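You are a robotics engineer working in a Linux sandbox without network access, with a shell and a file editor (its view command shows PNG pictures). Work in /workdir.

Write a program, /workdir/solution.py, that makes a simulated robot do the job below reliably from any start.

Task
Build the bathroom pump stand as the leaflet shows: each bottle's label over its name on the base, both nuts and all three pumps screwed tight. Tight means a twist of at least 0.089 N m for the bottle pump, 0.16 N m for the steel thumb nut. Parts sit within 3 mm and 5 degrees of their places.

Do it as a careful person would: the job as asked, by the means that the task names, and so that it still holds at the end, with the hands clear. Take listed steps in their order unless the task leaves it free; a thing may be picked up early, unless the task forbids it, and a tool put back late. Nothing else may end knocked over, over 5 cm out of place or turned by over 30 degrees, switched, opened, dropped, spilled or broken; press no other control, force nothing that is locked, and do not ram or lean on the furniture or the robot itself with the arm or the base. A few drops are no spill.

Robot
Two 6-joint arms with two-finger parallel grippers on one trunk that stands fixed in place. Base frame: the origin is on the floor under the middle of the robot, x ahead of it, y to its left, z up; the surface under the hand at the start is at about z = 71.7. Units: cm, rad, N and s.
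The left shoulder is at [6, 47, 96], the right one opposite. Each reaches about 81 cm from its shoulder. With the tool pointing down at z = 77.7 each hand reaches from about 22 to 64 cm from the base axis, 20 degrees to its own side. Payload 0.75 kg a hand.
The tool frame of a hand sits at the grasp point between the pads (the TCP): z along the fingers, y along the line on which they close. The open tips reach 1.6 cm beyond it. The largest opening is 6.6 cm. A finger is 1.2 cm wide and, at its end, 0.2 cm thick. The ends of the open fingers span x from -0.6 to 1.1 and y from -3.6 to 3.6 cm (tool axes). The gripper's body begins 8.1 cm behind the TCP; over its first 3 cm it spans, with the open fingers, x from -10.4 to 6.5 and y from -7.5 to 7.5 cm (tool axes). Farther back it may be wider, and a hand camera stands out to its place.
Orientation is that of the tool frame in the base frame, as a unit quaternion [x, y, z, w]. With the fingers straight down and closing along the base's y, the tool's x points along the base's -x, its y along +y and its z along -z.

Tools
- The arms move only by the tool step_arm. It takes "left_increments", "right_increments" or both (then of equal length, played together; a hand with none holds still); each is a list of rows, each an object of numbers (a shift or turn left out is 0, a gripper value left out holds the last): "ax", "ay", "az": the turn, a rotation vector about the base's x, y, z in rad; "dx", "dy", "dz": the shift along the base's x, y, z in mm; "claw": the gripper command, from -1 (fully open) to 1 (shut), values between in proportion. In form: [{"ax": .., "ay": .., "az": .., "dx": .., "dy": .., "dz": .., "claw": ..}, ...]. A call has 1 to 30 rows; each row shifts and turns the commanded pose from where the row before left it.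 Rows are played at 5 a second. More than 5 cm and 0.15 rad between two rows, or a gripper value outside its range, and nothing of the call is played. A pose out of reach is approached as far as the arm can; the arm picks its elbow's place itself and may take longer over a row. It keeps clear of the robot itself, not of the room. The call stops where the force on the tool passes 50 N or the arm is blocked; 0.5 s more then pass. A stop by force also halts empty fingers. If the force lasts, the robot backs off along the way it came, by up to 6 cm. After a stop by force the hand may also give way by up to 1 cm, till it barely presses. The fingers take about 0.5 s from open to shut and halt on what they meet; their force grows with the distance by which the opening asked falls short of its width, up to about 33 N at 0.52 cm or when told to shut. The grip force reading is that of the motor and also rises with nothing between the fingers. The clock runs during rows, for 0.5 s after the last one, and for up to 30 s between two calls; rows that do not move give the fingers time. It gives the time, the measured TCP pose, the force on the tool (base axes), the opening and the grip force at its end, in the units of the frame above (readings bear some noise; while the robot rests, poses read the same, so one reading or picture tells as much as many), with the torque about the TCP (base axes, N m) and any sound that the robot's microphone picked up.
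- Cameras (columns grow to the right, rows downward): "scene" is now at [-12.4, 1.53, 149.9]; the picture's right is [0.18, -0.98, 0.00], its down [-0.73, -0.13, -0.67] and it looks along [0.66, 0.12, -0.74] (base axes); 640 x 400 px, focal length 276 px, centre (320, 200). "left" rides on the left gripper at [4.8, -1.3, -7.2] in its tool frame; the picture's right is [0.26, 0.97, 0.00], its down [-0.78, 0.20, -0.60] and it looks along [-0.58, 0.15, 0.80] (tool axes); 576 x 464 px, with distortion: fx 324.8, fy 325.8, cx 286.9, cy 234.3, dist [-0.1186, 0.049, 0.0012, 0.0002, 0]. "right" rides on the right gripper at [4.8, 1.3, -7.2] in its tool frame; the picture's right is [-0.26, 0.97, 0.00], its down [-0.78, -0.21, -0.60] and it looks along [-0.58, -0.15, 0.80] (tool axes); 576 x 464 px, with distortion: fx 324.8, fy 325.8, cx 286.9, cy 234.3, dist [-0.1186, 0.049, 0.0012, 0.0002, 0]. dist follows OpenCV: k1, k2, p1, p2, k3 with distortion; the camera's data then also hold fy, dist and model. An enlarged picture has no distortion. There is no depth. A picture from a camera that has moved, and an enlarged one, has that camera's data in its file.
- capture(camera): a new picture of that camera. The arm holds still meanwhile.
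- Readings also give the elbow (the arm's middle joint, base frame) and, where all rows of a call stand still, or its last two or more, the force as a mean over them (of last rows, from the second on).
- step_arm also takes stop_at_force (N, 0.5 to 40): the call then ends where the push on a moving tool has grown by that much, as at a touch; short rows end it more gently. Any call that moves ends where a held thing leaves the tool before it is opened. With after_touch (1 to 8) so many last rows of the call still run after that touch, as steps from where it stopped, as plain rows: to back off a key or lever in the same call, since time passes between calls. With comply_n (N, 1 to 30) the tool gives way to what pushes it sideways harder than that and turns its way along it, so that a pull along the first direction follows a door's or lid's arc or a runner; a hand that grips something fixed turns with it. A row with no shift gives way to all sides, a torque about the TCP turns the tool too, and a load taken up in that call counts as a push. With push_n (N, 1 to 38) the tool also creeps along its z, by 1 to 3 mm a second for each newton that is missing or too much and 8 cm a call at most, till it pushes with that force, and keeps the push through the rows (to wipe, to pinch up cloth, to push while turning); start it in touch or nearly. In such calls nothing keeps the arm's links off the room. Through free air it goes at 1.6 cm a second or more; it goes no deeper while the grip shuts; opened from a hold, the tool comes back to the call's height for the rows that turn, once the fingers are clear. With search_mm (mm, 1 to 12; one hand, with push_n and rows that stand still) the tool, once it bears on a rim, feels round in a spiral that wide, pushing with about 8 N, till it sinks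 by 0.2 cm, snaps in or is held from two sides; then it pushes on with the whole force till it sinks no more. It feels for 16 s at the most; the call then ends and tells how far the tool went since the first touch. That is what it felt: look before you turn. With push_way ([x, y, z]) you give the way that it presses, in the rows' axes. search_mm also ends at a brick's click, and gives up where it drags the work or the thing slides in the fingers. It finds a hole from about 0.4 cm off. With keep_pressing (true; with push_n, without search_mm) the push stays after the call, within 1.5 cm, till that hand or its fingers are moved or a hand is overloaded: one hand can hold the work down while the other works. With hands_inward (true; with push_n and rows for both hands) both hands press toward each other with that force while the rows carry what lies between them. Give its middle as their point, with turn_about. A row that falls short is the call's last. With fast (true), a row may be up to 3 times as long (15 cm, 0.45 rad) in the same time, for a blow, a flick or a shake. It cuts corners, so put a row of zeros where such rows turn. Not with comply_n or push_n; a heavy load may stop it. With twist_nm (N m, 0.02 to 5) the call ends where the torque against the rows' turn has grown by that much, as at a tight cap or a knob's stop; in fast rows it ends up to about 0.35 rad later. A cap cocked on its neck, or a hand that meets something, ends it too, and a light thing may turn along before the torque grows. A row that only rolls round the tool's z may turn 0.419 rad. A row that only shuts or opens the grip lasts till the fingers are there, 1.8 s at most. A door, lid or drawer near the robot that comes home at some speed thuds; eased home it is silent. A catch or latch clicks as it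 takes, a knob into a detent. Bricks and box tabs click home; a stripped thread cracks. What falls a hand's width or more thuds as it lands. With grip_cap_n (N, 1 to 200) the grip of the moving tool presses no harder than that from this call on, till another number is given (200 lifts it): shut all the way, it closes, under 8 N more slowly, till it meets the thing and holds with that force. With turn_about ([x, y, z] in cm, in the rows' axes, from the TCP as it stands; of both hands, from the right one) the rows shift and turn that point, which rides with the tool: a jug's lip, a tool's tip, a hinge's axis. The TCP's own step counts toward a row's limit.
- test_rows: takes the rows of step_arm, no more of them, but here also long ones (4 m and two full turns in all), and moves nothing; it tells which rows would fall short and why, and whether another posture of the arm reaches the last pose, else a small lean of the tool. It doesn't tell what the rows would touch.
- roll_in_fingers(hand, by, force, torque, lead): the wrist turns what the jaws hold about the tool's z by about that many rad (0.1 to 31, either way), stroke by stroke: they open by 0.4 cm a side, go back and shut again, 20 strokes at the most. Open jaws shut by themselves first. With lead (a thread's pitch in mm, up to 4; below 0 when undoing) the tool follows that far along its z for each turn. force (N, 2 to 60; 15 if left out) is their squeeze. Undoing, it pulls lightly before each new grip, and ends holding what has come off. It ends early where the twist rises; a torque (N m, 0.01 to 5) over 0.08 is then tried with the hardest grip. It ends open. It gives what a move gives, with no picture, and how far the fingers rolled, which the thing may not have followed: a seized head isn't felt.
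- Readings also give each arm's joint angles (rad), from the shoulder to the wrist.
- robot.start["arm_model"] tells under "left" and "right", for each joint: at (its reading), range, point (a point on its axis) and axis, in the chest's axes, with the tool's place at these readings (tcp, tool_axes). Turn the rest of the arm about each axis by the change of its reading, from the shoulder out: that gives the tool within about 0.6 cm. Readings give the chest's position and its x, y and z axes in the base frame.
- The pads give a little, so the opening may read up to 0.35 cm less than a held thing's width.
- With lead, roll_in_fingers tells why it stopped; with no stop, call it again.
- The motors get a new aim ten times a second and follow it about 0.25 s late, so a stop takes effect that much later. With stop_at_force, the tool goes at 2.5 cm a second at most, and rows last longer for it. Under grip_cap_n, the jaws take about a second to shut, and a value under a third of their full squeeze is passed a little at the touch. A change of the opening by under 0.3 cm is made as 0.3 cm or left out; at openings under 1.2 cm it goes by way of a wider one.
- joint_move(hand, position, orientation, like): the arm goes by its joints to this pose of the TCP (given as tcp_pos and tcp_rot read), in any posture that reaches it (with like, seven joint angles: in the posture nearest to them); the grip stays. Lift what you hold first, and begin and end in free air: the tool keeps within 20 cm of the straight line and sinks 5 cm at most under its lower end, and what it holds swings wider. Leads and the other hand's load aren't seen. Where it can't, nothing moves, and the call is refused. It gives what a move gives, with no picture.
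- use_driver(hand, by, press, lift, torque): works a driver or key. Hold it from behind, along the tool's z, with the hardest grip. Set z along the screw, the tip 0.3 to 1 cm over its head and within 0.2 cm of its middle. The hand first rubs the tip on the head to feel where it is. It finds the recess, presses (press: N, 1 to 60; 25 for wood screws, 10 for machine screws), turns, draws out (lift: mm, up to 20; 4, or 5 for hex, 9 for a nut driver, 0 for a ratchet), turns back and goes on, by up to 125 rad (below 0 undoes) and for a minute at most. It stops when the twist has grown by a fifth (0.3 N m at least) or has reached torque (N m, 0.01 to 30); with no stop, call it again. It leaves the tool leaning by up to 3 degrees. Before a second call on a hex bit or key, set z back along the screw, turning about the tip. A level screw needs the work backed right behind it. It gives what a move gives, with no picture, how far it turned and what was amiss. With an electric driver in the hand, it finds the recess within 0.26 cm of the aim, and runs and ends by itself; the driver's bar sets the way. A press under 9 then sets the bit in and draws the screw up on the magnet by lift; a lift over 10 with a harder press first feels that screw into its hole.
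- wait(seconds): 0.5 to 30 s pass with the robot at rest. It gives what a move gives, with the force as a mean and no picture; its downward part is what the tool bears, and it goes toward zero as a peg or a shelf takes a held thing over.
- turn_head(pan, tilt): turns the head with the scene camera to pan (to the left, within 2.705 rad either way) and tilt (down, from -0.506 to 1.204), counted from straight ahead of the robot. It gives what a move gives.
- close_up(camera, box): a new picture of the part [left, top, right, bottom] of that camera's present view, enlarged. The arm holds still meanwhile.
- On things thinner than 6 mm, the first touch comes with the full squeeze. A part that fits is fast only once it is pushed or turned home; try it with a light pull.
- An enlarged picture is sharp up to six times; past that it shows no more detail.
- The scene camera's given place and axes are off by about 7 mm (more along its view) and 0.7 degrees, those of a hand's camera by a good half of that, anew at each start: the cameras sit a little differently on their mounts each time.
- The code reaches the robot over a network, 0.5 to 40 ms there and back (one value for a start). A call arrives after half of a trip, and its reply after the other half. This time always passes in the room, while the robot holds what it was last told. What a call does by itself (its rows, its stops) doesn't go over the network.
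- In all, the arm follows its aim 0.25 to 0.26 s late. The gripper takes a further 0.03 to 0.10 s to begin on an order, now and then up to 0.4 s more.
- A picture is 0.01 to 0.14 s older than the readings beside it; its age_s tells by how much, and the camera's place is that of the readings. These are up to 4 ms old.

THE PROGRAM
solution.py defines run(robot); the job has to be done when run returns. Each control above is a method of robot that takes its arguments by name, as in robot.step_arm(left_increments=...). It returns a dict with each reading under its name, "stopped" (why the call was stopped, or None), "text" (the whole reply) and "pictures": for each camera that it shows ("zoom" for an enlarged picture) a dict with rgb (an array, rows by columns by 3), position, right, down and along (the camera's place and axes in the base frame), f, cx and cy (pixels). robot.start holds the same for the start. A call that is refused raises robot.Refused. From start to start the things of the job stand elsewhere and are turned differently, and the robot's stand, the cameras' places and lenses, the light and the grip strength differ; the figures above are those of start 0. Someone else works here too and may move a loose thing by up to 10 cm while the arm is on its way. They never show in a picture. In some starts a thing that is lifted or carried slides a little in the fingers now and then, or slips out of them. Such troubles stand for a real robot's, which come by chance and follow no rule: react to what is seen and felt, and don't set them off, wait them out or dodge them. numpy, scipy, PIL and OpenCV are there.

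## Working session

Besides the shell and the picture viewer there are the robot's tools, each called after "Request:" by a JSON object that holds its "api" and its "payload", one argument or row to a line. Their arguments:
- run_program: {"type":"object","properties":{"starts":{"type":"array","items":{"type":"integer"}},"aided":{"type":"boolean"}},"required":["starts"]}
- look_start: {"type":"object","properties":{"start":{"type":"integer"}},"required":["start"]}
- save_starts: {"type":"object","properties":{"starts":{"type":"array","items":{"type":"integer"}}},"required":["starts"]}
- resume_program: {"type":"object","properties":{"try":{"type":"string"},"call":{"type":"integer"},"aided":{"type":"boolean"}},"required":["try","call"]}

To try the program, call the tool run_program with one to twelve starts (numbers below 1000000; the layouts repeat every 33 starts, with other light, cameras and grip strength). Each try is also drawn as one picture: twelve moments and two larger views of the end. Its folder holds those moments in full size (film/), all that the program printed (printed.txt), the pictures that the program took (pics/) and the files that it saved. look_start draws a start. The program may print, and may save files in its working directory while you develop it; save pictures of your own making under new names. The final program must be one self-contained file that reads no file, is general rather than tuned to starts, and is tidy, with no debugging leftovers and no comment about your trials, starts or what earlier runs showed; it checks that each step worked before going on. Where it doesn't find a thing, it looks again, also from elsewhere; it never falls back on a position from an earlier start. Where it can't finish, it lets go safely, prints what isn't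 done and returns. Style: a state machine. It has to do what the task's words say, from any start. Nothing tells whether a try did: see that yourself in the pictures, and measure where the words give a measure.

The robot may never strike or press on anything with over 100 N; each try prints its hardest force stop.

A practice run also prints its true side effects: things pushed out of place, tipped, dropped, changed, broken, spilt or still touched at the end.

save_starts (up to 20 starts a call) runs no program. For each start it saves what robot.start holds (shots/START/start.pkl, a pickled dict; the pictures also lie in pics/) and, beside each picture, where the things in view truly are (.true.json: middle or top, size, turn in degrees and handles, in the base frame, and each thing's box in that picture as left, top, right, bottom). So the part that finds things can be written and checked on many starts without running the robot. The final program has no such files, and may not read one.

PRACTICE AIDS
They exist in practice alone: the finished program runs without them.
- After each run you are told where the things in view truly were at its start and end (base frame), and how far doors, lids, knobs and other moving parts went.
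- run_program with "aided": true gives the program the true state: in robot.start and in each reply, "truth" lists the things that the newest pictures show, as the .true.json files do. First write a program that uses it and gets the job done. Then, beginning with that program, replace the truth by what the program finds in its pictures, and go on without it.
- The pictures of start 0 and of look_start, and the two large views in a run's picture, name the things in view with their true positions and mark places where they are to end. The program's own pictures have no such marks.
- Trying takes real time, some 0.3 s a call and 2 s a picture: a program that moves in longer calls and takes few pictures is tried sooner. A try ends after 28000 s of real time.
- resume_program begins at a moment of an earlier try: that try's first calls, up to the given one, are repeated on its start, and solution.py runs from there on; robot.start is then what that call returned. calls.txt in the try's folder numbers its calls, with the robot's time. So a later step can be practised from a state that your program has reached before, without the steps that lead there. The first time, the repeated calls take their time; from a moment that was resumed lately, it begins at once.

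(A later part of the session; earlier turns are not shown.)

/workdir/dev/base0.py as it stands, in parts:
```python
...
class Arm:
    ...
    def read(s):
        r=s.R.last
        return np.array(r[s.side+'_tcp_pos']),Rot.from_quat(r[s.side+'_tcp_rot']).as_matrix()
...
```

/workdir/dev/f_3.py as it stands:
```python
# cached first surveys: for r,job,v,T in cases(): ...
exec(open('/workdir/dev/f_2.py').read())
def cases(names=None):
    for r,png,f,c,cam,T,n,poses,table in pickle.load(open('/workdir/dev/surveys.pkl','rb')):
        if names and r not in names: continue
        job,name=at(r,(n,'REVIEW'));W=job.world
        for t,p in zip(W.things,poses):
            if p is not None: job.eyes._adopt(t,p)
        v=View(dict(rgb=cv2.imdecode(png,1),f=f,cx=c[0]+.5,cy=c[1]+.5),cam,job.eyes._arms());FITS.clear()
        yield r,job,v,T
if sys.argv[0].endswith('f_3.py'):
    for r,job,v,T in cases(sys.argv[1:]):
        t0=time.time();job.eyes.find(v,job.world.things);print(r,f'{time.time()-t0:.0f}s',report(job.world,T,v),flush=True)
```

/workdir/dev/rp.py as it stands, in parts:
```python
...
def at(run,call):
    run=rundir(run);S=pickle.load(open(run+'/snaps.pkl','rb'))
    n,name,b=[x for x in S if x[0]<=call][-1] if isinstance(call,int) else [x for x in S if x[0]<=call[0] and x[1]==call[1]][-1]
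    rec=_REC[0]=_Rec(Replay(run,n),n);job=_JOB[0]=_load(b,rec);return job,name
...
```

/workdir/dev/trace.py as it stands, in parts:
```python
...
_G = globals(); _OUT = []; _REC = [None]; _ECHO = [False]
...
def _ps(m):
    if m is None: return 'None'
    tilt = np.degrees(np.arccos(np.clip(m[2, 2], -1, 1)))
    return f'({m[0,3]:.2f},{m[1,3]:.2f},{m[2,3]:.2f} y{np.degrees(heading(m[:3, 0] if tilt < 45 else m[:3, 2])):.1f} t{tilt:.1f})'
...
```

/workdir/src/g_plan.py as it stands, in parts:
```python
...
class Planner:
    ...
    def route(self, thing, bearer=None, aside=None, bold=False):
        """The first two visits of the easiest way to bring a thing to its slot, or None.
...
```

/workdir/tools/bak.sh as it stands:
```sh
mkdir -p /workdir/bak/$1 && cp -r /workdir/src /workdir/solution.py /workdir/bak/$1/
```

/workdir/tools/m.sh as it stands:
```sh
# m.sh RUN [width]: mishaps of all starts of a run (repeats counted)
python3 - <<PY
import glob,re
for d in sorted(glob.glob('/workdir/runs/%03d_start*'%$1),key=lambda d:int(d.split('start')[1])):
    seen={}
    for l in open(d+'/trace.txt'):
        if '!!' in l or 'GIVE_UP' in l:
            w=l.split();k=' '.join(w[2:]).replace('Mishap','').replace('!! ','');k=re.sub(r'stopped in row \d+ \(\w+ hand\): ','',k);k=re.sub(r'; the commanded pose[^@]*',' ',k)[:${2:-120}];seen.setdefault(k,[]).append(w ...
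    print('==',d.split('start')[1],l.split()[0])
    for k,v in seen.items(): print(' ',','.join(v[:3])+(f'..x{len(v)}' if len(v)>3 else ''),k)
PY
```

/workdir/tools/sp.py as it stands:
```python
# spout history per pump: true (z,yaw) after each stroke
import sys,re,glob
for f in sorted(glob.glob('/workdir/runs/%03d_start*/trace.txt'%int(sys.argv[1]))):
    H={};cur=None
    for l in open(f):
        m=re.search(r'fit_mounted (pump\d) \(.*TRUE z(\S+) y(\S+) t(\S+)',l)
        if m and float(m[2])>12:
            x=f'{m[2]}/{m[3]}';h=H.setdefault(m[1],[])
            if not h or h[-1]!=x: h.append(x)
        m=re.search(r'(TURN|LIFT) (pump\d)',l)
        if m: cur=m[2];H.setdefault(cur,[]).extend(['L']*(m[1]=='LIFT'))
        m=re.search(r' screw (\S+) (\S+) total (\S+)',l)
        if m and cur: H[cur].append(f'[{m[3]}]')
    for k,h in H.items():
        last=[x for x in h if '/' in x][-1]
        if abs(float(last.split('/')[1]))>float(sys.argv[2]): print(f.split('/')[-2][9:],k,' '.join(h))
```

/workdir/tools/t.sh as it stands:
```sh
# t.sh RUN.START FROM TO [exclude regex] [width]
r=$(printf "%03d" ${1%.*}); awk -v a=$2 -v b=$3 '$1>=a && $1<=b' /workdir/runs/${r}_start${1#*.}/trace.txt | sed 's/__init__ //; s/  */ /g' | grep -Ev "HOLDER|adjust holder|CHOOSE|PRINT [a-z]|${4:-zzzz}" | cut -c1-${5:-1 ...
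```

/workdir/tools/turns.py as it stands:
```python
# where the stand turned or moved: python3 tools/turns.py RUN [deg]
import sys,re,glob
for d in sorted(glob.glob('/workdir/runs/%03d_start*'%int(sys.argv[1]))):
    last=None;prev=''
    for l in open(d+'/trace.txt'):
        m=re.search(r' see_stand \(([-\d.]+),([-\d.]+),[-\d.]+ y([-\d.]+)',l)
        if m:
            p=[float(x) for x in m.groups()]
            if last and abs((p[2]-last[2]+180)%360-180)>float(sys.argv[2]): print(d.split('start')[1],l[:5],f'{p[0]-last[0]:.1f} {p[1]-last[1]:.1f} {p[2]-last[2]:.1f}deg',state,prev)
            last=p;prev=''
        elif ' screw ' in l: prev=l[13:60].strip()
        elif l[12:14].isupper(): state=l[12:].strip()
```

Request:
{"api": "run_program", "payload": {
  "starts": [58,60,107,55,93,91,53,56,62,63,61,64],
  "aided": true
}}

```text
start 58: the program ran to its end; ended at 1254 s after 1169 calls; force stops 0; side effects: none; picture: runs/048_start58/film.png
truly, at the start (base frame, cm): pump stand base middle [37.8, 7.1, 78.0], turned -134.0 degrees; square shampoo bottle middle [59.0, 44.1, 77.8], turned 131.0 degrees; square conditioner bottle middle [51.2, 33.1, 77.8], turned -170.0 degrees; square body wash bottle middle [40.6, 35.9, 77.8], turned -2.0 degrees; collar plate middle [56.9, 8.8, 72.9], turned -89.0 degrees; bottle pump middle [51.3, -8.5, 72.4], turned -93.0 degrees; bottle pump middle [58.3, -40.9, 72.6], turned -20.0 degrees; bottle pump middle [64.7, -29.6, 72.6], turned -21.0 degrees; steel thumb nut middle [33.2, -31.7, 71.8], turned 163.0 degrees; steel thumb nut middle [42.3, -41.3, 71.8], turned -52.0 degrees; wooden plate rest middle [56.9, 8.8, 71.9], turned -89.0 degrees; wooden pump holder middle [54.3, -25.6,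 76.5], turned -91.0 degrees
truly, at the end (base frame, cm): pump stand base middle [37.4, 7.8, 78.0], turned -162.0 degrees; square shampoo bottle middle [43.3, 9.8, 78.6], turned -163.0 degrees; square conditioner bottle middle [37.4, 7.8, 78.6], turned -163.0 degrees; square body wash bottle middle [31.5, 5.9, 78.6], turned -163.0 degrees; collar plate middle [37.5, 7.8, 83.4], turned 18.0 degrees; bottle pump middle [37.2, 8.5, 81.3], turned -160.0 degrees; bottle pump middle [31.3, 6.5, 81.3], turned -163.0 degrees; bottle pump middle [43.1, 10.4, 81.3], turned -159.0 degrees; steel thumb nut middle [26.5, 4.2, 84.3], turned -21.0 degrees; steel thumb nut middle [48.3, 11.5, 84.3], turned -147.0 degrees
calls 1169 clock 1254 cpu 136 mishaps 1 PRINT The pump stand is built.

start 60: the program ran to its end; ended at 1784 s after 1720 calls; force stops 0; side effects: none; picture: runs/048_start60/film.png
truly, at the start (base frame, cm): pump stand base middle [44.9, 6.8, 79.2], turned 126.0 degrees; square shampoo bottle middle [59.1, 30.8, 79.0], turned -23.0 degrees; square conditioner bottle middle [48.4, 45.0, 79.0], turned -94.0 degrees; square body wash bottle middle [31.4, 31.8, 79.0], turned 24.0 degrees; collar plate middle [61.2, 8.4, 74.1], turned -95.0 degrees; bottle pump middle [42.4, -24.6, 73.5], turned -50.0 degrees; bottle pump middle [62.7, -40.0, 74.6], turned -148.0 degrees; bottle pump middle [34.7, -35.4, 73.9], turned -152.0 degrees; steel thumb nut middle [54.1, -9.0, 73.0], turned -27.0 degrees; steel thumb nut middle [39.8, -41.2, 73.0], turned -118.0 degrees; wooden plate rest middle [61.2, 8.4, 73.1], turned -95.0 degrees
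truly, at the end (base frame, cm): pump stand base middle [44.0, 5.8, 79.2], turned 121.0 degrees; square shampoo bottle middle [47.2, 0.4, 79.8], turned 119.0 degrees; square conditioner bottle middle [44.0, 5.8, 79.8], turned 120.0 degrees; square body wash bottle middle [40.9, 11.1, 79.8], turned 120.0 degrees; collar plate middle [44.0, 5.7, 84.6], turned -59.0 degrees; bottle pump middle [41.5, 11.5, 82.5], turned 122.0 degrees; bottle pump middle [47.9, 0.6, 82.5], turned 104.0 degrees; bottle pump middle [44.6, 6.1, 82.5], turned 121.0 degrees; steel thumb nut middle [38.2, 15.7, 85.5], turned -8.0 degrees; steel thumb nut middle [49.9, -4.1, 85.5], turned -8.0 degrees
calls 1720 clock 1783 cpu 148 mishaps 7 PRINT The pump stand is built.

start 107: the program ran to its end; ended at 1206 s after 1094 calls; force stops 0; side effects: none; picture: runs/048_start107/film.png
truly, at the start (base frame, cm): pump stand base middle [44.1, 18.6, 79.8], turned -105.0 degrees; square shampoo bottle middle [71.8, 33.3, 79.5], turned 91.0 degrees; square conditioner bottle middle [57.6, 56.0, 79.5], turned -135.0 degrees; square body wash bottle middle [58.2, 31.7, 79.5], turned 47.0 degrees; collar plate middle [52.6, -2.6, 74.7], turned -96.0 degrees; bottle pump middle [31.0, -4.6, 74.3], turned 79.0 degrees; bottle pump middle [51.4, -49.4, 74.3], turned -33.0 degrees; bottle pump middle [58.0, -18.1, 74.3], turned -41.0 degrees; steel thumb nut middle [57.1, -13.6, 73.5], turned -94.0 degrees; steel thumb nut middle [26.4, -0.8, 73.5], turned -178.0 degrees; wooden plate rest middle [52.6, -2.6, 73.6], turned -96.0 degrees; wooden pump holder middle [48.4, -34.4, 78.2], turned -96.0 degrees; pump stand leaflet middle [72.8, -4.9, 86.1], turned -96.0 degrees
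truly, at the end (base frame, cm): pump stand base middle [43.6, 18.7, 79.8], turned -105.0 degrees; square shampoo bottle middle [45.2, 24.7, 80.3], turned -106.0 degrees; square conditioner bottle middle [43.6, 18.7, 80.3], turned -106.0 degrees; square body wash bottle middle [42.0, 12.7, 80.3], turned -106.0 degrees; collar plate middle [43.7, 18.7, 85.1], turned -105.0 degrees; bottle pump middle [41.4, 13.1, 83.1], turned -121.0 degrees; bottle pump middle [44.5, 24.9, 83.1], turned -104.0 degrees; bottle pump middle [42.9, 18.9, 83.1], turned -105.0 degrees; steel thumb nut middle [46.5, 29.9, 86.1], turned 153.0 degrees; steel thumb nut middle [40.7, 7.6, 86.1], turned 52.0 degrees
calls 1094 clock 1205 cpu 155 mishaps 0 PRINT The pump stand is built.

start 55: the program ran to its end; ended at 1171 s after 1138 calls; force stops 0; side effects: none; picture: runs/048_start55/film.png
truly, at the start (base frame, cm): pump stand base middle [34.1, 3.4, 79.0], turned 85.0 degrees; square shampoo bottle middle [44.1, 38.4, 78.8], turned 13.0 degrees; square conditioner bottle middle [25.5, 20.3, 78.8], turned -109.0 degrees; square body wash bottle middle [33.7, 40.7, 78.8], turned 44.0 degrees; collar plate middle [51.7, -2.0, 73.9], turned -75.0 degrees; bottle pump middle [57.5, -17.7, 73.6], turned -63.0 degrees; bottle pump middle [51.5, -29.7, 73.6], turned 27.0 degrees; bottle pump middle [53.2, -42.9, 73.6], turned -57.0 degrees; steel thumb nut middle [45.1, -14.0, 72.8], turned 147.0 degrees; steel thumb nut middle [37.0, -36.3, 72.8], turned 171.0 degrees; wooden plate rest middle [51.7, -2.0, 72.9], turned -75.0 degrees; pump stand leaflet middle [68.4, 18.9, 85.4], turned -64.0 degrees
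truly, at the end (base frame, cm): pump stand base middle [34.0, 3.5, 79.0], turned 85.0 degrees; square shampoo bottle middle [33.4, -2.7, 79.6], turned 83.0 degrees; square conditioner bottle middle [34.0, 3.5, 79.6], turned 83.0 degrees; square body wash bottle middle [34.6, 9.6, 79.6], turned 83.0 degrees; collar plate middle [34.0, 3.4, 84.4], turned -95.0 degrees; bottle pump middle [34.7, 3.4, 82.3], turned 85.0 degrees; bottle pump middle [34.1, -2.8, 82.3], turned 84.0 degrees; bottle pump middle [35.2, 9.6, 82.3], turned 86.0 degrees; steel thumb nut middle [32.9, -8.0, 85.3], turned -150.0 degrees; steel thumb nut middle [35.0, 14.9, 85.3], turned -115.0 degrees
calls 1138 clock 1170 cpu 98 mishaps 0 PRINT The pump stand is built.

start 93: the program ran to its end; ended at 1491 s after 1442 calls; force stops 0; side effects: none; picture: runs/048_start93/film.png
truly, at the start (base frame, cm): pump stand base middle [44.9, 6.7, 79.2], turned 126.0 degrees; square shampoo bottle middle [59.1, 30.8, 79.0], turned -23.0 degrees; square conditioner bottle middle [48.5, 45.0, 79.0], turned -94.0 degrees; square body wash bottle middle [31.4, 31.8, 79.0], turned 24.0 degrees; collar plate middle [61.2, 8.4, 74.1], turned -95.0 degrees; bottle pump middle [42.0, -24.2, 73.7], turned -50.0 degrees; bottle pump middle [62.7, -40.0, 74.6], turned -148.0 degrees; bottle pump middle [34.4, -35.8, 74.1], turned -151.0 degrees; steel thumb nut middle [54.1, -9.0, 73.0], turned -27.0 degrees; steel thumb nut middle [39.9, -41.3, 73.0], turned -118.0 degrees; wooden pump holder middle [56.1, -29.8, 77.7], turned -73.0 degrees; wooden plate rest middle [61.2, 8.4, 73.1], turned -95.0 degrees
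truly, at the end (base frame, cm): pump stand base middle [44.0, 6.2, 79.2], turned 121.0 degrees; square shampoo bottle middle [47.2, 0.9, 79.8], turned 121.0 degrees; square conditioner bottle middle [44.0, 6.2, 79.8], turned 120.0 degrees; square body wash bottle middle [40.8, 11.5, 79.8], turned 122.0 degrees; collar plate middle [44.0, 6.1, 84.6], turned -59.0 degrees; bottle pump middle [47.9, 1.1, 82.9], turned 107.0 degrees; bottle pump middle [62.7, -40.0, 74.6], turned -148.0 degrees; bottle pump middle [44.6, 6.6, 82.5], turned 123.0 degrees; steel thumb nut middle [38.1, 16.0, 85.5], turned -21.0 degrees; steel thumb nut middle [50.0, -3.6, 85.5], turned -21.0 degrees
calls 1442 clock 1491 cpu 124 mishaps 5 PRINT Not done: the pump isn't tight; the pump isn't in place

start 91: the program ran to its end; ended at 636 s after 474 calls; force stops 0; side effects: none; picture: runs/048_start91/film.png
truly, at the start (base frame, cm): pump stand base middle [37.8, 7.1, 78.0], turned -134.0 degrees; square shampoo bottle middle [59.0, 44.1, 77.8], turned 131.0 degrees; square conditioner bottle middle [51.2, 33.1, 77.8], turned -170.0 degrees; square body wash bottle middle [40.6, 35.9, 77.8], turned -2.0 degrees; collar plate middle [56.9, 8.8, 72.9], turned -89.0 degrees; bottle pump middle [51.4, -7.9, 72.6], turned -92.0 degrees; bottle pump middle [59.0, -41.1, 72.4], turned -20.0 degrees; steel thumb nut middle [33.2, -31.7, 71.8], turned 163.0 degrees; steel thumb nut middle [42.3, -41.3, 71.8], turned -52.0 degrees; wooden pump holder middle [54.3, -25.6, 76.5], turned -91.0 degrees; wooden plate rest middle [56.9, 8.8, 71.9], turned -89.0 degrees
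truly, at the end (base frame, cm): pump stand base middle [37.7, 6.9, 78.0], turned -133.0 degrees; square shampoo bottle middle [42.0, 11.4, 78.6], turned -133.0 degrees; square conditioner bottle middle [37.8, 6.9, 78.6], turned -133.0 degrees; square body wash bottle middle [33.5, 2.4, 78.6], turned -133.0 degrees; collar plate middle [37.8, 6.9, 83.4], turned 47.0 degrees; bottle pump middle [51.4, -7.9, 72.6], turned -92.0 degrees; bottle pump middle [59.0, -41.1, 72.4], turned -20.0 degrees; steel thumb nut middle [29.8, -1.5, 84.3], turned 9.0 degrees; steel thumb nut middle [42.3, -41.3, 71.8], turned -52.0 degrees
calls 474 clock 636 cpu 218 mishaps 2 PRINT Not done: the nut isn't in place; the pump isn't in place; the pump isn't in place; the pump isn't in place

start 53: the program ran to its end; ended at 1088 s after 1053 calls; force stops 0; side effects: none; picture: runs/048_start53/film.png
truly, at the start (base frame, cm): pump stand base middle [33.4, 5.7, 79.3], turned -90.0 degrees; square shampoo bottle middle [44.2, 24.2, 79.0], turned 177.0 degrees; square conditioner bottle middle [49.2, 38.8, 79.0], turned -34.0 degrees; square body wash bottle middle [31.9, 48.3, 79.0], turned -146.0 degrees; collar plate middle [48.2, 6.0, 74.2], turned -82.0 degrees; bottle pump middle [46.9, -18.0, 73.8], turned -110.0 degrees; bottle pump middle [42.1, -43.9, 73.6], turned 166.0 degrees; bottle pump middle [35.6, -35.5, 73.8], turned 30.0 degrees; steel thumb nut middle [38.0, -17.4, 73.0], turned -180.0 degrees; steel thumb nut middle [30.6, -38.8, 73.0], turned -167.0 degrees; wooden pump holder middle [49.0, -30.4, 77.7], turned -82.0 degrees; wooden plate rest middle [48.2, 6.0, 73.1], turned -82.0 degrees
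truly, at the end (base frame, cm): pump stand base middle [32.5, 6.6, 79.3], turned -93.0 degrees; square shampoo bottle middle [32.8, 12.8, 79.8], turned -94.0 degrees; square conditioner bottle middle [32.5, 6.6, 79.8], turned -94.0 degrees; square body wash bottle middle [32.2, 0.4, 79.8], turned -94.0 degrees; collar plate middle [32.6, 6.6, 84.6], turned -93.0 degrees; bottle pump middle [31.5, 0.4, 82.6], turned -92.0 degrees; bottle pump middle [32.1, 12.8, 82.6], turned -93.0 degrees; bottle pump middle [31.8, 6.6, 82.6], turned -92.0 degrees; steel thumb nut middle [31.9, -4.9, 85.6], turned 76.0 degrees; steel thumb nut middle [33.1, 18.1, 85.6], turned 104.0 degrees
calls 1053 clock 1087 cpu 99 mishaps 0 PRINT The pump stand is built.

start 56: the program ran to its end; ended at 1283 s after 1168 calls; force stops 0; side effects: none; picture: runs/048_start56/film.png
truly, at the start (base frame, cm): pump stand base middle [37.1, -2.3, 78.9], turned 105.0 degrees; square shampoo bottle middle [39.7, 26.6, 78.7], turned -78.0 degrees; square conditioner bottle middle [28.7, 19.7, 78.7], turned -159.0 degrees; square body wash bottle middle [47.8, 21.8, 78.7], turned 71.0 degrees; collar plate middle [53.4, 3.4, 73.8], turned -83.0 degrees; bottle pump middle [40.4, -27.8, 73.5], turned -137.0 degrees; bottle pump middle [29.6, -30.0, 73.5], turned 83.0 degrees; bottle pump middle [64.7, -41.2, 73.5], turned -26.0 degrees; steel thumb nut middle [60.3, -12.2, 72.7], turned -17.0 degrees; steel thumb nut middle [36.6, -34.5, 72.7], turned -102.0 degrees; wooden pump holder middle [57.4, -31.6, 77.4], turned -72.0 degrees; wooden plate rest middle [53.4, 3.4, 72.8], turned -83.0 degrees; pump stand leaflet middle [73.1, 0.9, 85.3], turned -85.0 degrees
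truly, at the end (base frame, cm): pump stand base middle [36.4, -2.3, 78.9], turned 102.0 degrees; square shampoo bottle middle [37.7, -8.4, 79.5], turned 100.0 degrees; square conditioner bottle middle [36.4, -2.3, 79.5], turned 100.0 degrees; square body wash bottle middle [35.2, 3.8, 79.5], turned 100.0 degrees; collar plate middle [36.5, -2.4, 84.3], turned -78.0 degrees; bottle pump middle [38.4, -8.2, 82.2], turned 103.0 degrees; bottle pump middle [37.1, -2.2, 82.2], turned 103.0 degrees; bottle pump middle [35.9, 3.9, 82.2], turned 103.0 degrees; steel thumb nut middle [34.1, 8.9, 85.2], turned 3.0 degrees; steel thumb nut middle [38.8, -13.6, 85.2], turned -6.0 degrees
calls 1168 clock 1283 cpu 145 mishaps 2 PRINT The pump stand is built.

start 62: the program ran to its end; ended at 1208 s after 1136 calls; force stops 0; side effects: none; picture: runs/048_start62/film.png
truly, at the start (base frame, cm): pump stand base middle [33.2, -4.6, 78.9], turned 82.0 degrees; square shampoo bottle middle [43.5, 25.9, 78.7], turned -146.0 degrees; square conditioner bottle middle [29.1, 26.5, 78.7], turned -26.0 degrees; square body wash bottle middle [58.6, 22.5, 78.7], turned 103.0 degrees; collar plate middle [47.3, 1.8, 73.8], turned -82.0 degrees; bottle pump middle [51.0, -47.7, 73.2], turned 105.0 degrees; bottle pump middle [55.7, -20.1, 73.2], turned -110.0 degrees; bottle pump middle [26.2, -31.9, 73.2], turned 97.0 degrees; steel thumb nut middle [30.1, -38.0, 72.7], turned 66.0 degrees; steel thumb nut middle [70.8, -32.4, 72.7], turned 174.0 degrees; wooden pump holder middle [54.7, -32.2, 77.4], turned -87.0 degrees; wooden plate rest middle [47.3, 1.8, 72.8], turned -82.0 degrees
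truly, at the end (base frame, cm): pump stand base middle [32.8, -5.2, 78.9], turned 81.0 degrees; square shampoo bottle middle [31.7, -11.3, 79.5], turned 79.0 degrees; square conditioner bottle middle [32.8, -5.2, 79.5], turned 80.0 degrees; square body wash bottle middle [33.8, 0.9, 79.5], turned 79.0 degrees; collar plate middle [32.8, -5.3, 84.3], turned -100.0 degrees; bottle pump middle [34.5, 0.8, 82.2], turned 81.0 degrees; bottle pump middle [33.5, -5.3, 82.2], turned 81.0 degrees; bottle pump middle [32.4, -11.4, 82.2], turned 82.0 degrees; steel thumb nut middle [30.9, -16.5, 85.2], turned 137.0 degrees; steel thumb nut middle [34.7, 6.2, 85.2], turned -116.0 degrees
calls 1136 clock 1207 cpu 133 mishaps 1 PRINT The pump stand is built.

start 63: the program ran to its end; ended at 1169 s after 1094 calls; force stops 0; side effects: none; picture: runs/048_start63/film.png
truly, at the start (base frame, cm): pump stand base middle [38.7, -5.1, 79.2], turned -83.0 degrees; square shampoo bottle middle [45.9, 20.4, 79.0], turned -69.0 degrees; square conditioner bottle middle [46.1, 32.9, 79.0], turned -103.0 degrees; square body wash bottle middle [30.9, 11.9, 79.0], turned 28.0 degrees; collar plate middle [49.3, -0.3, 74.1], turned -100.0 degrees; bottle pump middle [33.8, -31.1, 73.8], turned 157.0 degrees; bottle pump middle [54.3, -30.4, 73.5], turned 96.0 degrees; bottle pump middle [39.8, -45.9, 73.5], turned 9.0 degrees; steel thumb nut middle [29.6, -5.6, 73.0], turned -154.0 degrees; steel thumb nut middle [58.3, -33.9, 73.0], turned 86.0 degrees; wooden pump holder middle [49.2, -37.4, 77.7], turned -91.0 degrees; wooden plate rest middle [49.3, -0.3, 73.1], turned -100.0 degrees; pump stand leaflet middle [71.6, 6.2, 85.5], turned -85.0 degrees
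truly, at the end (base frame, cm): pump stand base middle [38.2, -5.5, 79.2], turned -85.0 degrees; square shampoo bottle middle [37.7, 0.8, 79.8], turned -86.0 degrees; square conditioner bottle middle [38.2, -5.5, 79.8], turned -87.0 degrees; square body wash bottle middle [38.7, -11.6, 79.8], turned -87.0 degrees; collar plate middle [38.3, -5.5, 84.6], turned -85.0 degrees; bottle pump middle [37.5, -5.3, 82.5], turned -101.0 degrees; bottle pump middle [38.0, -11.7, 82.5], turned -88.0 degrees; bottle pump middle [37.1, 0.7, 82.5], turned -83.0 degrees; steel thumb nut middle [39.1, -16.9, 85.5], turned 104.0 degrees; steel thumb nut middle [37.3, 6.0, 85.5], turned -6.0 degrees
calls 1094 clock 1168 cpu 127 mishaps 0 PRINT The pump stand is built.

start 61: the program ran to its end; ended at 1271 s after 1160 calls; force stops 0; side effects: none; picture: runs/048_start61/film.png
truly, at the start (base frame, cm): pump stand base middle [35.0, 12.5, 78.8], turned 82.0 degrees; square shampoo bottle middle [66.2, 32.9, 78.6], turned -9.0 degrees; square conditioner bottle middle [48.5, 34.0, 78.6], turned -180.0 degrees; square body wash bottle middle [31.1, 49.3, 78.6], turned -154.0 degrees; collar plate middle [48.7, 13.6, 73.7], turned -82.0 degrees; bottle pump middle [58.0, -34.5, 74.2], turned -149.0 degrees; bottle pump middle [44.5, -15.1, 73.4], turned -65.0 degrees; bottle pump middle [35.8, -29.0, 74.2], turned -137.0 degrees; steel thumb nut middle [34.8, -28.1, 72.6], turned -4.0 degrees; steel thumb nut middle [37.1, -43.1, 72.6], turned 134.0 degrees; wooden plate rest middle [48.7, 13.6, 72.7], turned -82.0 degrees; wooden pump holder middle [53.0, -27.5, 77.3], turned -79.0 degrees; pump stand leaflet middle [70.4, 5.0, 85.1], turned -90.0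 degrees
truly, at the end (base frame, cm): pump stand base middle [34.6, 12.7, 78.8], turned 82.0 degrees; square shampoo bottle middle [33.7, 6.6, 79.4], turned 80.0 degrees; square conditioner bottle middle [34.6, 12.7, 79.4], turned 80.0 degrees; square body wash bottle middle [35.5, 18.8, 79.4], turned 80.0 degrees; collar plate middle [34.6, 12.6, 84.2], turned -98.0 degrees; bottle pump middle [34.4, 6.4, 82.1], turned 81.0 degrees; bottle pump middle [35.3, 12.6, 82.1], turned 83.0 degrees; bottle pump middle [36.2, 18.7, 82.1], turned 80.0 degrees; steel thumb nut middle [36.3, 24.1, 85.1], turned 65.0 degrees; steel thumb nut middle [32.9, 1.3, 85.1], turned -150.0 degrees
calls 1160 clock 1271 cpu 175 mishaps 1 PRINT The pump stand is built.

start 64: the program ran to its end; ended at 1198 s after 1170 calls; force stops 0; side effects: none; picture: runs/048_start64/film.png
truly, at the start (base frame, cm): pump stand base middle [43.4, -8.5, 79.5], turned -89.0 degrees; square shampoo bottle middle [49.0, 19.0, 79.3], turned 153.0 degrees; square conditioner bottle middle [47.0, 11.1, 79.3], turned 171.0 degrees; square body wash bottle middle [31.0, 8.1, 79.3], turned -172.0 degrees; collar plate middle [54.4, -10.2, 74.4], turned -91.0 degrees; bottle pump middle [36.0, -41.1, 74.0], turned -52.0 degrees; bottle pump middle [57.2, -33.3, 74.4], turned -4.0 degrees; bottle pump middle [40.2, -27.6, 74.0], turned -124.0 degrees; steel thumb nut middle [38.9, -28.1, 73.3], turned -31.0 degrees; steel thumb nut middle [55.1, -27.3, 73.3], turned 143.0 degrees; wooden pump holder middle [50.2, -42.4, 78.0], turned -94.0 degrees; wooden plate rest middle [54.4, -10.2, 73.4], turned -91.0 degrees; pump stand leaflet middle [72.5, -1.7, 85.8], turned -99.0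 degrees
truly, at the end (base frame, cm): pump stand base middle [43.2, -8.6, 79.5], turned -88.0 degrees; square shampoo bottle middle [43.0, -2.4, 80.1], turned -90.0 degrees; square conditioner bottle middle [43.2, -8.6, 80.1], turned -90.0 degrees; square body wash bottle middle [43.4, -14.8, 80.1], turned -89.0 degrees; collar plate middle [43.2, -8.5, 84.9], turned 92.0 degrees; bottle pump middle [42.7, -14.8, 82.8], turned -88.0 degrees; bottle pump middle [42.6, -1.9, 82.8], turned -136.0 degrees; bottle pump middle [42.5, -8.6, 82.8], turned -88.0 degrees; steel thumb nut middle [43.5, -20.1, 85.8], turned -144.0 degrees; steel thumb nut middle [42.9, 2.9, 85.8], turned -76.0 degrees
calls 1170 clock 1197 cpu 128 mishaps 3 PRINT The pump stand is built.
```

```bash
cd /workdir && sh tools/bak.sh k; sh tools/m.sh 48; python3 tools/tq.py 48 | awk '{if ($NF<22 || $5!="T") print}' | head -40; python3 tools/turns.py 48 3; python3 tools/sp.py 48 8; cat /tmp/dry/[abc].txt | wc -l; cat /tmp/dry/[abc].txt | grep -v " ok " | cut -c1-260
```

```text
== 53 1053
== 55 1138
== 56 1168
  94,444 EXAMINE pump2 ("the pump isn't where it was thought") @ examine
== 58 1169
  545 TURN nut1 ("the fingers didn't close on the nut") @ turn
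== 60 1720
  534,639,656 GRIP nut1 ('the fingers have met something') @ reach<grip
  619 TURN nut1 ("the fingers didn't close on the nut") @ turn
  1368 GRIP pump2 ("the fingers don't get to their place") @ reach<grip
  1514 TURN pump2 ('the pump has left its thread') @ turn
  1624 TURN pump2 ('the held thing left the tool @ play<set_opening<turn
== 61 1160
  218 GRASP plate ('the held thing left the tool @ play<follow<pass_through<grasp
== 62 1136
  219 GRASP plate ('the fingers have met something') @ reach<grasp
== 63 1094
== 64 1170
  62 EXAMINE pump2 ("the pump isn't where it was thought") @ examine
  860 SEAT pump2 ('the arm has no straight way to its aim') @ line<pass_through<seat
  862 RELEASE pump2 ('the arm has no straight way to its aim') @ line<pass_through<release
== 91 474
  74 EXAMINE pump2 ("the pump isn't where it was thought") @ examine
  456 EXAMINE nut0 ("the nut isn't where it was thought") @ examine
  473 GIVE_UP -
== 93 1442
  515,546 GRIP nut1 ("the fingers don't get to their place") @ reach<grip
  975 LIFT pump1 ("the fingers didn't close on the pump") @ _take_hold<lift
  1092 TURN pump1 ('the pump has left its thread') @ turn
  1402 GRIP pump0 ("the fingers don't get to their place") @ reach<grip
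  1441 GIVE_UP pump0
== 107 1094
53  856  -0.1 0.2 -3.3deg TURN pump1 screw 2.50 True total 12.7 tight True idle 0.13
58  416  1.2 -2.0 -9.8deg TURN nut0 screw 5.05 True total 38.4 tight True idle 0.08
58  563  1.0 1.2 9.8deg GRIP nut1 screw 5.70 False total 34.2 tight False idle 0.
58  596  -1.0 1.2 -7.4deg TURN nut1 screw 4.34 True total 38.5 tight True idle 0.09
58  784  -0.2 -0.2 -9.3deg TURN pump0 screw 0.60 True total 12.8 tight True idle 0.09
58  923  0.1 -0.7 -6.1deg TURN pump2 screw 0.67 True total 12.8 tight True idle 0.09
107 pump0 13.8/1 [3.3] 13.6/172 [6.5] 13.4/-11 [9.6] 13.2/171 [12.8] 13.0/-10 [13.0] 13.0/-16
60 pump2 13.7/151 L 13.7/52 L 13.7/3 [0.6] 13.7/-31 [2.4] 13.6/-134 [3.6] 13.5/157 [5.5] 13.4/49 [6.8] 13.3/-25 [8.7] 13.2/-133 13.2/-132 [10.0] 13.1/154 [11.9] 13.0/45 [13.1] 12.9/-17
63 pump0 13.7/-119 L 13.7/1 [5.3] 13.4/58 [8.5] 13.2/-126 [11.6] 13.0/56 [13.1] 12.9/-16
64 pump2 13.7/-59 L 13.7/-20 L 13.7/2 [5.1] 13.4/70 [8.3] 13.2/-113 [11.5] 13.0/64 [13.5] 12.9/-48
93 pump0 13.7/169 L 13.7/-117 L 13.7/-30 L 13.7/2 [0.7] 13.7/-38 [1.2] 13.6/-66 [2.0] 13.6/-111 [3.9] 13.5/140 [5.3] 13.4/58 [5.8] 13.3/30 [6.6] 13.3/-14
216
122 STUCK pump2(69.20,-38.87,73.95 y-120.5 t89.9) m0 ({'ok': 16, 'empty': 2, 'f:table': 4}, (0.11, 'f', 'table')) B(34.16,9.41,72.55 y70.9 t0.0) moves 1111211101 53s
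128 STUCK nut1(20.64,0.41,72.14 y12.1 t0.1) m0 ({'p:deck': 138, 'f:deck': 2, 'p:conditioner bottle': 15, 'p:plate': 18, 'p:shampoo bottle': 5, 'p:body wash bottle': 14}, (-1.97, 'p', 'deck')) B(29.27,3.38,72.20 y-84.0 t0.0) moves 1111100000 9s
142 STUCK plate(65.05,6.17,74.44 y87.0 t0.0) m0 ({}, (-9,)) B(33.54,3.69,72.96 y-91.5 t0.0) moves 1110000000 1s
162 STUCK nut0(55.12,-7.00,71.34 y-5.2 t0.1) m0 ({'p:plate': 4, 'p:body wash bottle': 10, 'p:holder': 4}, (-1.52, 'p', 'body wash bottle')) B(43.49,-3.96,71.44 y-80.5 t0.0) moves 1111010000 3s
196 STUCK nut1(20.58,1.74,71.75 y-2.2 t0.1) m0 ({'p:deck': 139, 'p:conditioner bottle': 24, 'p:plate': 14, 'p:shampoo bottle': 3, 'p:body wash bottle': 10}, (-2.18, 'p', 'conditioner bottle')) B(30.52,2.55,71.81 y-97.4 t0.0) moves 1111100000 9s
229 STUCK nut1(74.27,-30.96,71.44 y-4.0 t0.0) m0 ({}, (-9,)) B(28.55,11.72,71.54 y70.7 t0.0) moves 1111100000 1s
239 STUCK pump2(73.50,-34.96,74.33 y-124.3 t89.9) m0 ({}, (-9,)) B(39.48,-7.19,72.93 y-75.2 t0.0) moves 1111111200 8s
284 NOSTROKE pump0 plate-end short1.3 lean14 short0.8 lean22 nolift B(49.11,2.83,71.97 y118.0 t0.0) moves 1111111100 3s
285 STUCK nut0(76.52,-34.98,72.10 y-12.2 t0.1) m0 ({}, (-9,)) B(36.21,-4.90,72.20 y-82.6 t0.0) moves 1211010000 2s
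311 STUCK plate(65.72,7.69,72.77 y85.8 t0.0) m0 ({}, (-9,)) B(44.43,5.80,71.29 y113.6 t0.0) moves 1110000000 0s
316 STUCK pump2(70.50,-37.23,73.71 y-97.7 t89.7) m0 ({'ok': 18, 'p:table': 3, 'empty': 1, 'f:table': 2}, (0.04, 'f', 'table')) B(28.64,19.44,72.32 y96.5 t0.0) moves 1111121201 54s
```

```bash
cd /workdir && pkill -f dry.py; cat /tmp/dry/[abc].txt | grep -c "short\|lean";  cat /tmp/dry/[abc].txt | grep -c "lean"; cat /tmp/dry/[abc].txt | grep -c "plate-end"; sh tools/t.sh 48.91 425 475 'fit<|lower|twist|steer|press|see_load|set_open' 170 | head -12;  sh tools/t.sh 48.58 416 600 'fit<|lower|twist|steer|press|find |see_load|set_open|TURN nut1$' 130 | head -50; cat > /tmp/a.py <<'E'
exec(open('/workdir/dev/f_4.py').read()); _G['_dump']=lambda j:0; _ECHO[0]=False
job,name=at('48.91',(445,'CHOOSE'))
W=job.world;P=job.planner
for t in W.things: print(t.name,_ps(t.pose))
t=[n for n in W.nuts if n.slot is None][0]
old=P.visit;LOG=[]
def v(arm,thing,grasp,where,slot=None,bold=False):
    r=old(arm,thing,grasp,where,slot,bold);LOG.append((arm.side[0],tuple(where[:2,3].round().astype(int).tolist()),r is not None));return r
P.visit=v
print(P.route(t))
print(collections.Counter(LOG).most_common(70))
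E
python3 /tmp/a.py
```

```text
15
7
18
 428 528 find leaflet(73,5) holder(54,-25) base(38,7) nut0(42,-41) pump0(49,-7) pump1(63,-32) pump2(58,-43) 
 428 528 find leaflet(73,5) holder(54,-25) base(38,7) nut0(42,-41) pump0(49,-7) pump1(63,-32) pump2(58,-43) 
 428 528 examine nut0 (42.49,-41.16,71.11 y0.0 t0.1) ERR[0.18 0.14 0.01] y-52 t0 w0.00 frontTrue 
 428 528 route nut0 None cpu18
 428 528 blockers nut0: [] 
 428 528 route nut0 bold None cpu18
 428 528 blockers nut0: [] 
 429 560 REVIEW -
 435 560 find leaflet(73,5) holder(54,-25) base(38,7) nut0? pump0(49,-7) pump1(63,-32) pump2(58,-43) 
 435 560 find leaflet(73,5) holder(54,-25) base(38,7) nut0? pump0(49,-7) pump1(63,-32) pump2(58,-43) 
 435 560 EXPLORE nut0
 437 564 find leaflet(73,5) holder(54,-25) base(38,7) nut0? pump0(49,-7) pump1(63,-32) pump2(58,-43) 
 416 484 see_stand (39.34,4.65,71.16 y-144.2 t0.0) ERR[0.14 0.25 0.06] y-144 t0 drift[0.13 0.09 0. ] 0.01 
 416 484 fit_mounted nut0 (11.62,0.01,12.51 y-37.3 t0.9) TRUE z12.5 y140 t0 
 416 484 REVIEW nut0
 422 484 route nut1 r w2.4 t40 o2.2 c0.2 @42,-41 -> r w2.4 t40 o2.2 c0.5 slot-12 
 422 484 GRASP nut1
 425 490 adjust nut1 True (42.47,-41.14,71.20 y0.0 t0.1) ERR[0.17 0.16 0.1 ] y-52 t0 
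 429 497 CARRY nut1
 432 502 SEAT nut1
 434 502 see_stand (39.18,4.60,71.23 y-144.2 t0.0) ERR[-0.02 0.2 0.13] y-144 t0 drift[-0.02 0.05 0.07] 0.07 
 438 503 see_stand (39.15,4.58,71.25 y-144.1 t0.0) ERR[-0.06 0.18 0.15] y-144 t0 drift[-0.04 0.03 0.09] 0.08 
 444 509 RELEASE nut1
 449 513 see_stand (39.30,4.65,71.24 y-144.2 t0.0) ERR[0. 0.15 0.14] y-144 t0 drift[-0.07 0.01 0.08] 0.04 
 449 513 fit_mounted nut1 (-11.54,-0.02,13.16 y75.0 t0.8) TRUE z13.1 y23 t0 
 449 513 GRIP nut1
 449 513 stroke nut1 l w2.4 t0 o1.4 c0.0 slot-12 [-0.1 5.7] for [6.28] 
 454 522 see_stand (39.32,4.56,71.14 y-144.4 t0.0) ERR[0.02 0.06 0.04] y-144 t0 drift[-0. -0.07 -0.01] -0.06 
 454 522 fit_mounted nut1 (-11.60,-0.06,13.16 y75.0 t0.5) TRUE z13.1 y23 t0 
 472 540 screw 5.70 False total 5.7 tight False idle 0.097 
 484 554 screw 5.70 False total 11.4 tight False idle 0.097 
 498 570 screw 5.70 False total 17.1 tight False idle 0.097 
 509 582 screw 5.70 False total 22.8 tight False idle 0.097 
 522 597 screw 5.70 False total 28.5 tight False idle 0.097 
 537 614 screw 5.70 False total 34.2 tight False idle 0.097 
 545 623 !! TURN nut1 Mishap("the fingers didn't close on the nut") @ turn
 545 623 RECOVER nut1
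 548 630 REVIEW nut1
 555 630 fit_mounted nut1 (-11.56,-0.03,12.64 y0.0 t0.9) TRUE z12.6 y-107 t0 
 555 630 EXAMINE nut1
 559 636 fit_mounted nut1 (-11.51,0.01,12.46 y0.0 t0.9) TRUE z12.6 y-107 t0 
 559 636 examine nut1 (48.44,14.11,83.62 y-134.6 t0.9) ERR[ 0.13 0.11 -0.08] y119 t0 w0.00 frontTrue 
 559 636 GRIP nut1
 559 636 stroke nut1 l w2.4 t0 o1.4 c0.0 slot-12 [-0.2 5.6] for [6.28] 
 563 639 see_stand (40.36,5.80,71.14 y-134.6 t0.0) ERR[0.06 0. 0.04] y-134 t0 drift[ 0.01 -0.11 -0.02] -0.08 
 563 639 fit_mounted nut1 (-11.58,-0.03,12.63 y0.0 t0.7) TRUE z12.6 y-107 t0 
 591 663 screw 4.34 True total 38.5 tight True idle 0.097 
 596 667 see_stand (39.32,6.95,71.15 y-142.0 t0.0) ERR[0.02 0.15 0.05] y-142 t0 drift[-0.04 -0.02 -0.01] 0.14 
 596 667 fit_mounted nut1 (-11.59,-0.02,12.54 y111.3 t0.7) TRUE z12.5 y15 t0 
 596 667 REVIEW nut1
leaflet (72.66,5.49,71.39 y-90.2 t0.4)
holder (54.31,-25.30,71.25 y89.2 t0.1)
base (37.89,7.03,71.14 y-133.6 t0.0)
body wash bottle (33.59,2.50,71.94 y-133.6 t0.0)
conditioner bottle (37.89,7.03,71.94 y-133.6 t0.0)
shampoo bottle (42.20,11.56,71.94 y-133.6 t0.0)
plate (37.89,7.03,83.14 y-133.6 t0.0)
nut None
nut (29.90,-1.38,83.64 y-155.4 t0.0)
pump (48.95,-6.96,72.66 y177.7 t90.6)
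pump (63.21,-31.69,72.53 y-110.8 t89.8)
pump (57.60,-43.16,72.57 y-109.8 t89.6)Traceback (most recent call last):
  File "/tmp/a.py", line 10, in <module>
    print(P.route(t))
          ~~~~~~~^^^
  File "/workdir/dev/trace.py", line 71, in new
    r = old(*a, **k)
  File "/workdir/src/g_plan.py", line 192, in route
    origin = stops([thing.pose], [0], 0.8)
  File "/workdir/src/g_plan.py", line 327, in __init__
    self.costs = planner.strains(poses, grasps, lift) + np.c_[extra]
                 ~~~~~~~~~~~~~~~^^^^^^^^^^^^^^^^^^^^^
  File "/workdir/src/g_plan.py", line 152, in strains
    placed = where @ tools
             ~~~~~~^~~~~~~
ValueError: matmul: Input operand 0 does not have enough dimensions (has 0, gufunc core with signature (n?,k),(k,m?)->(n?,m?) requires 1)
```

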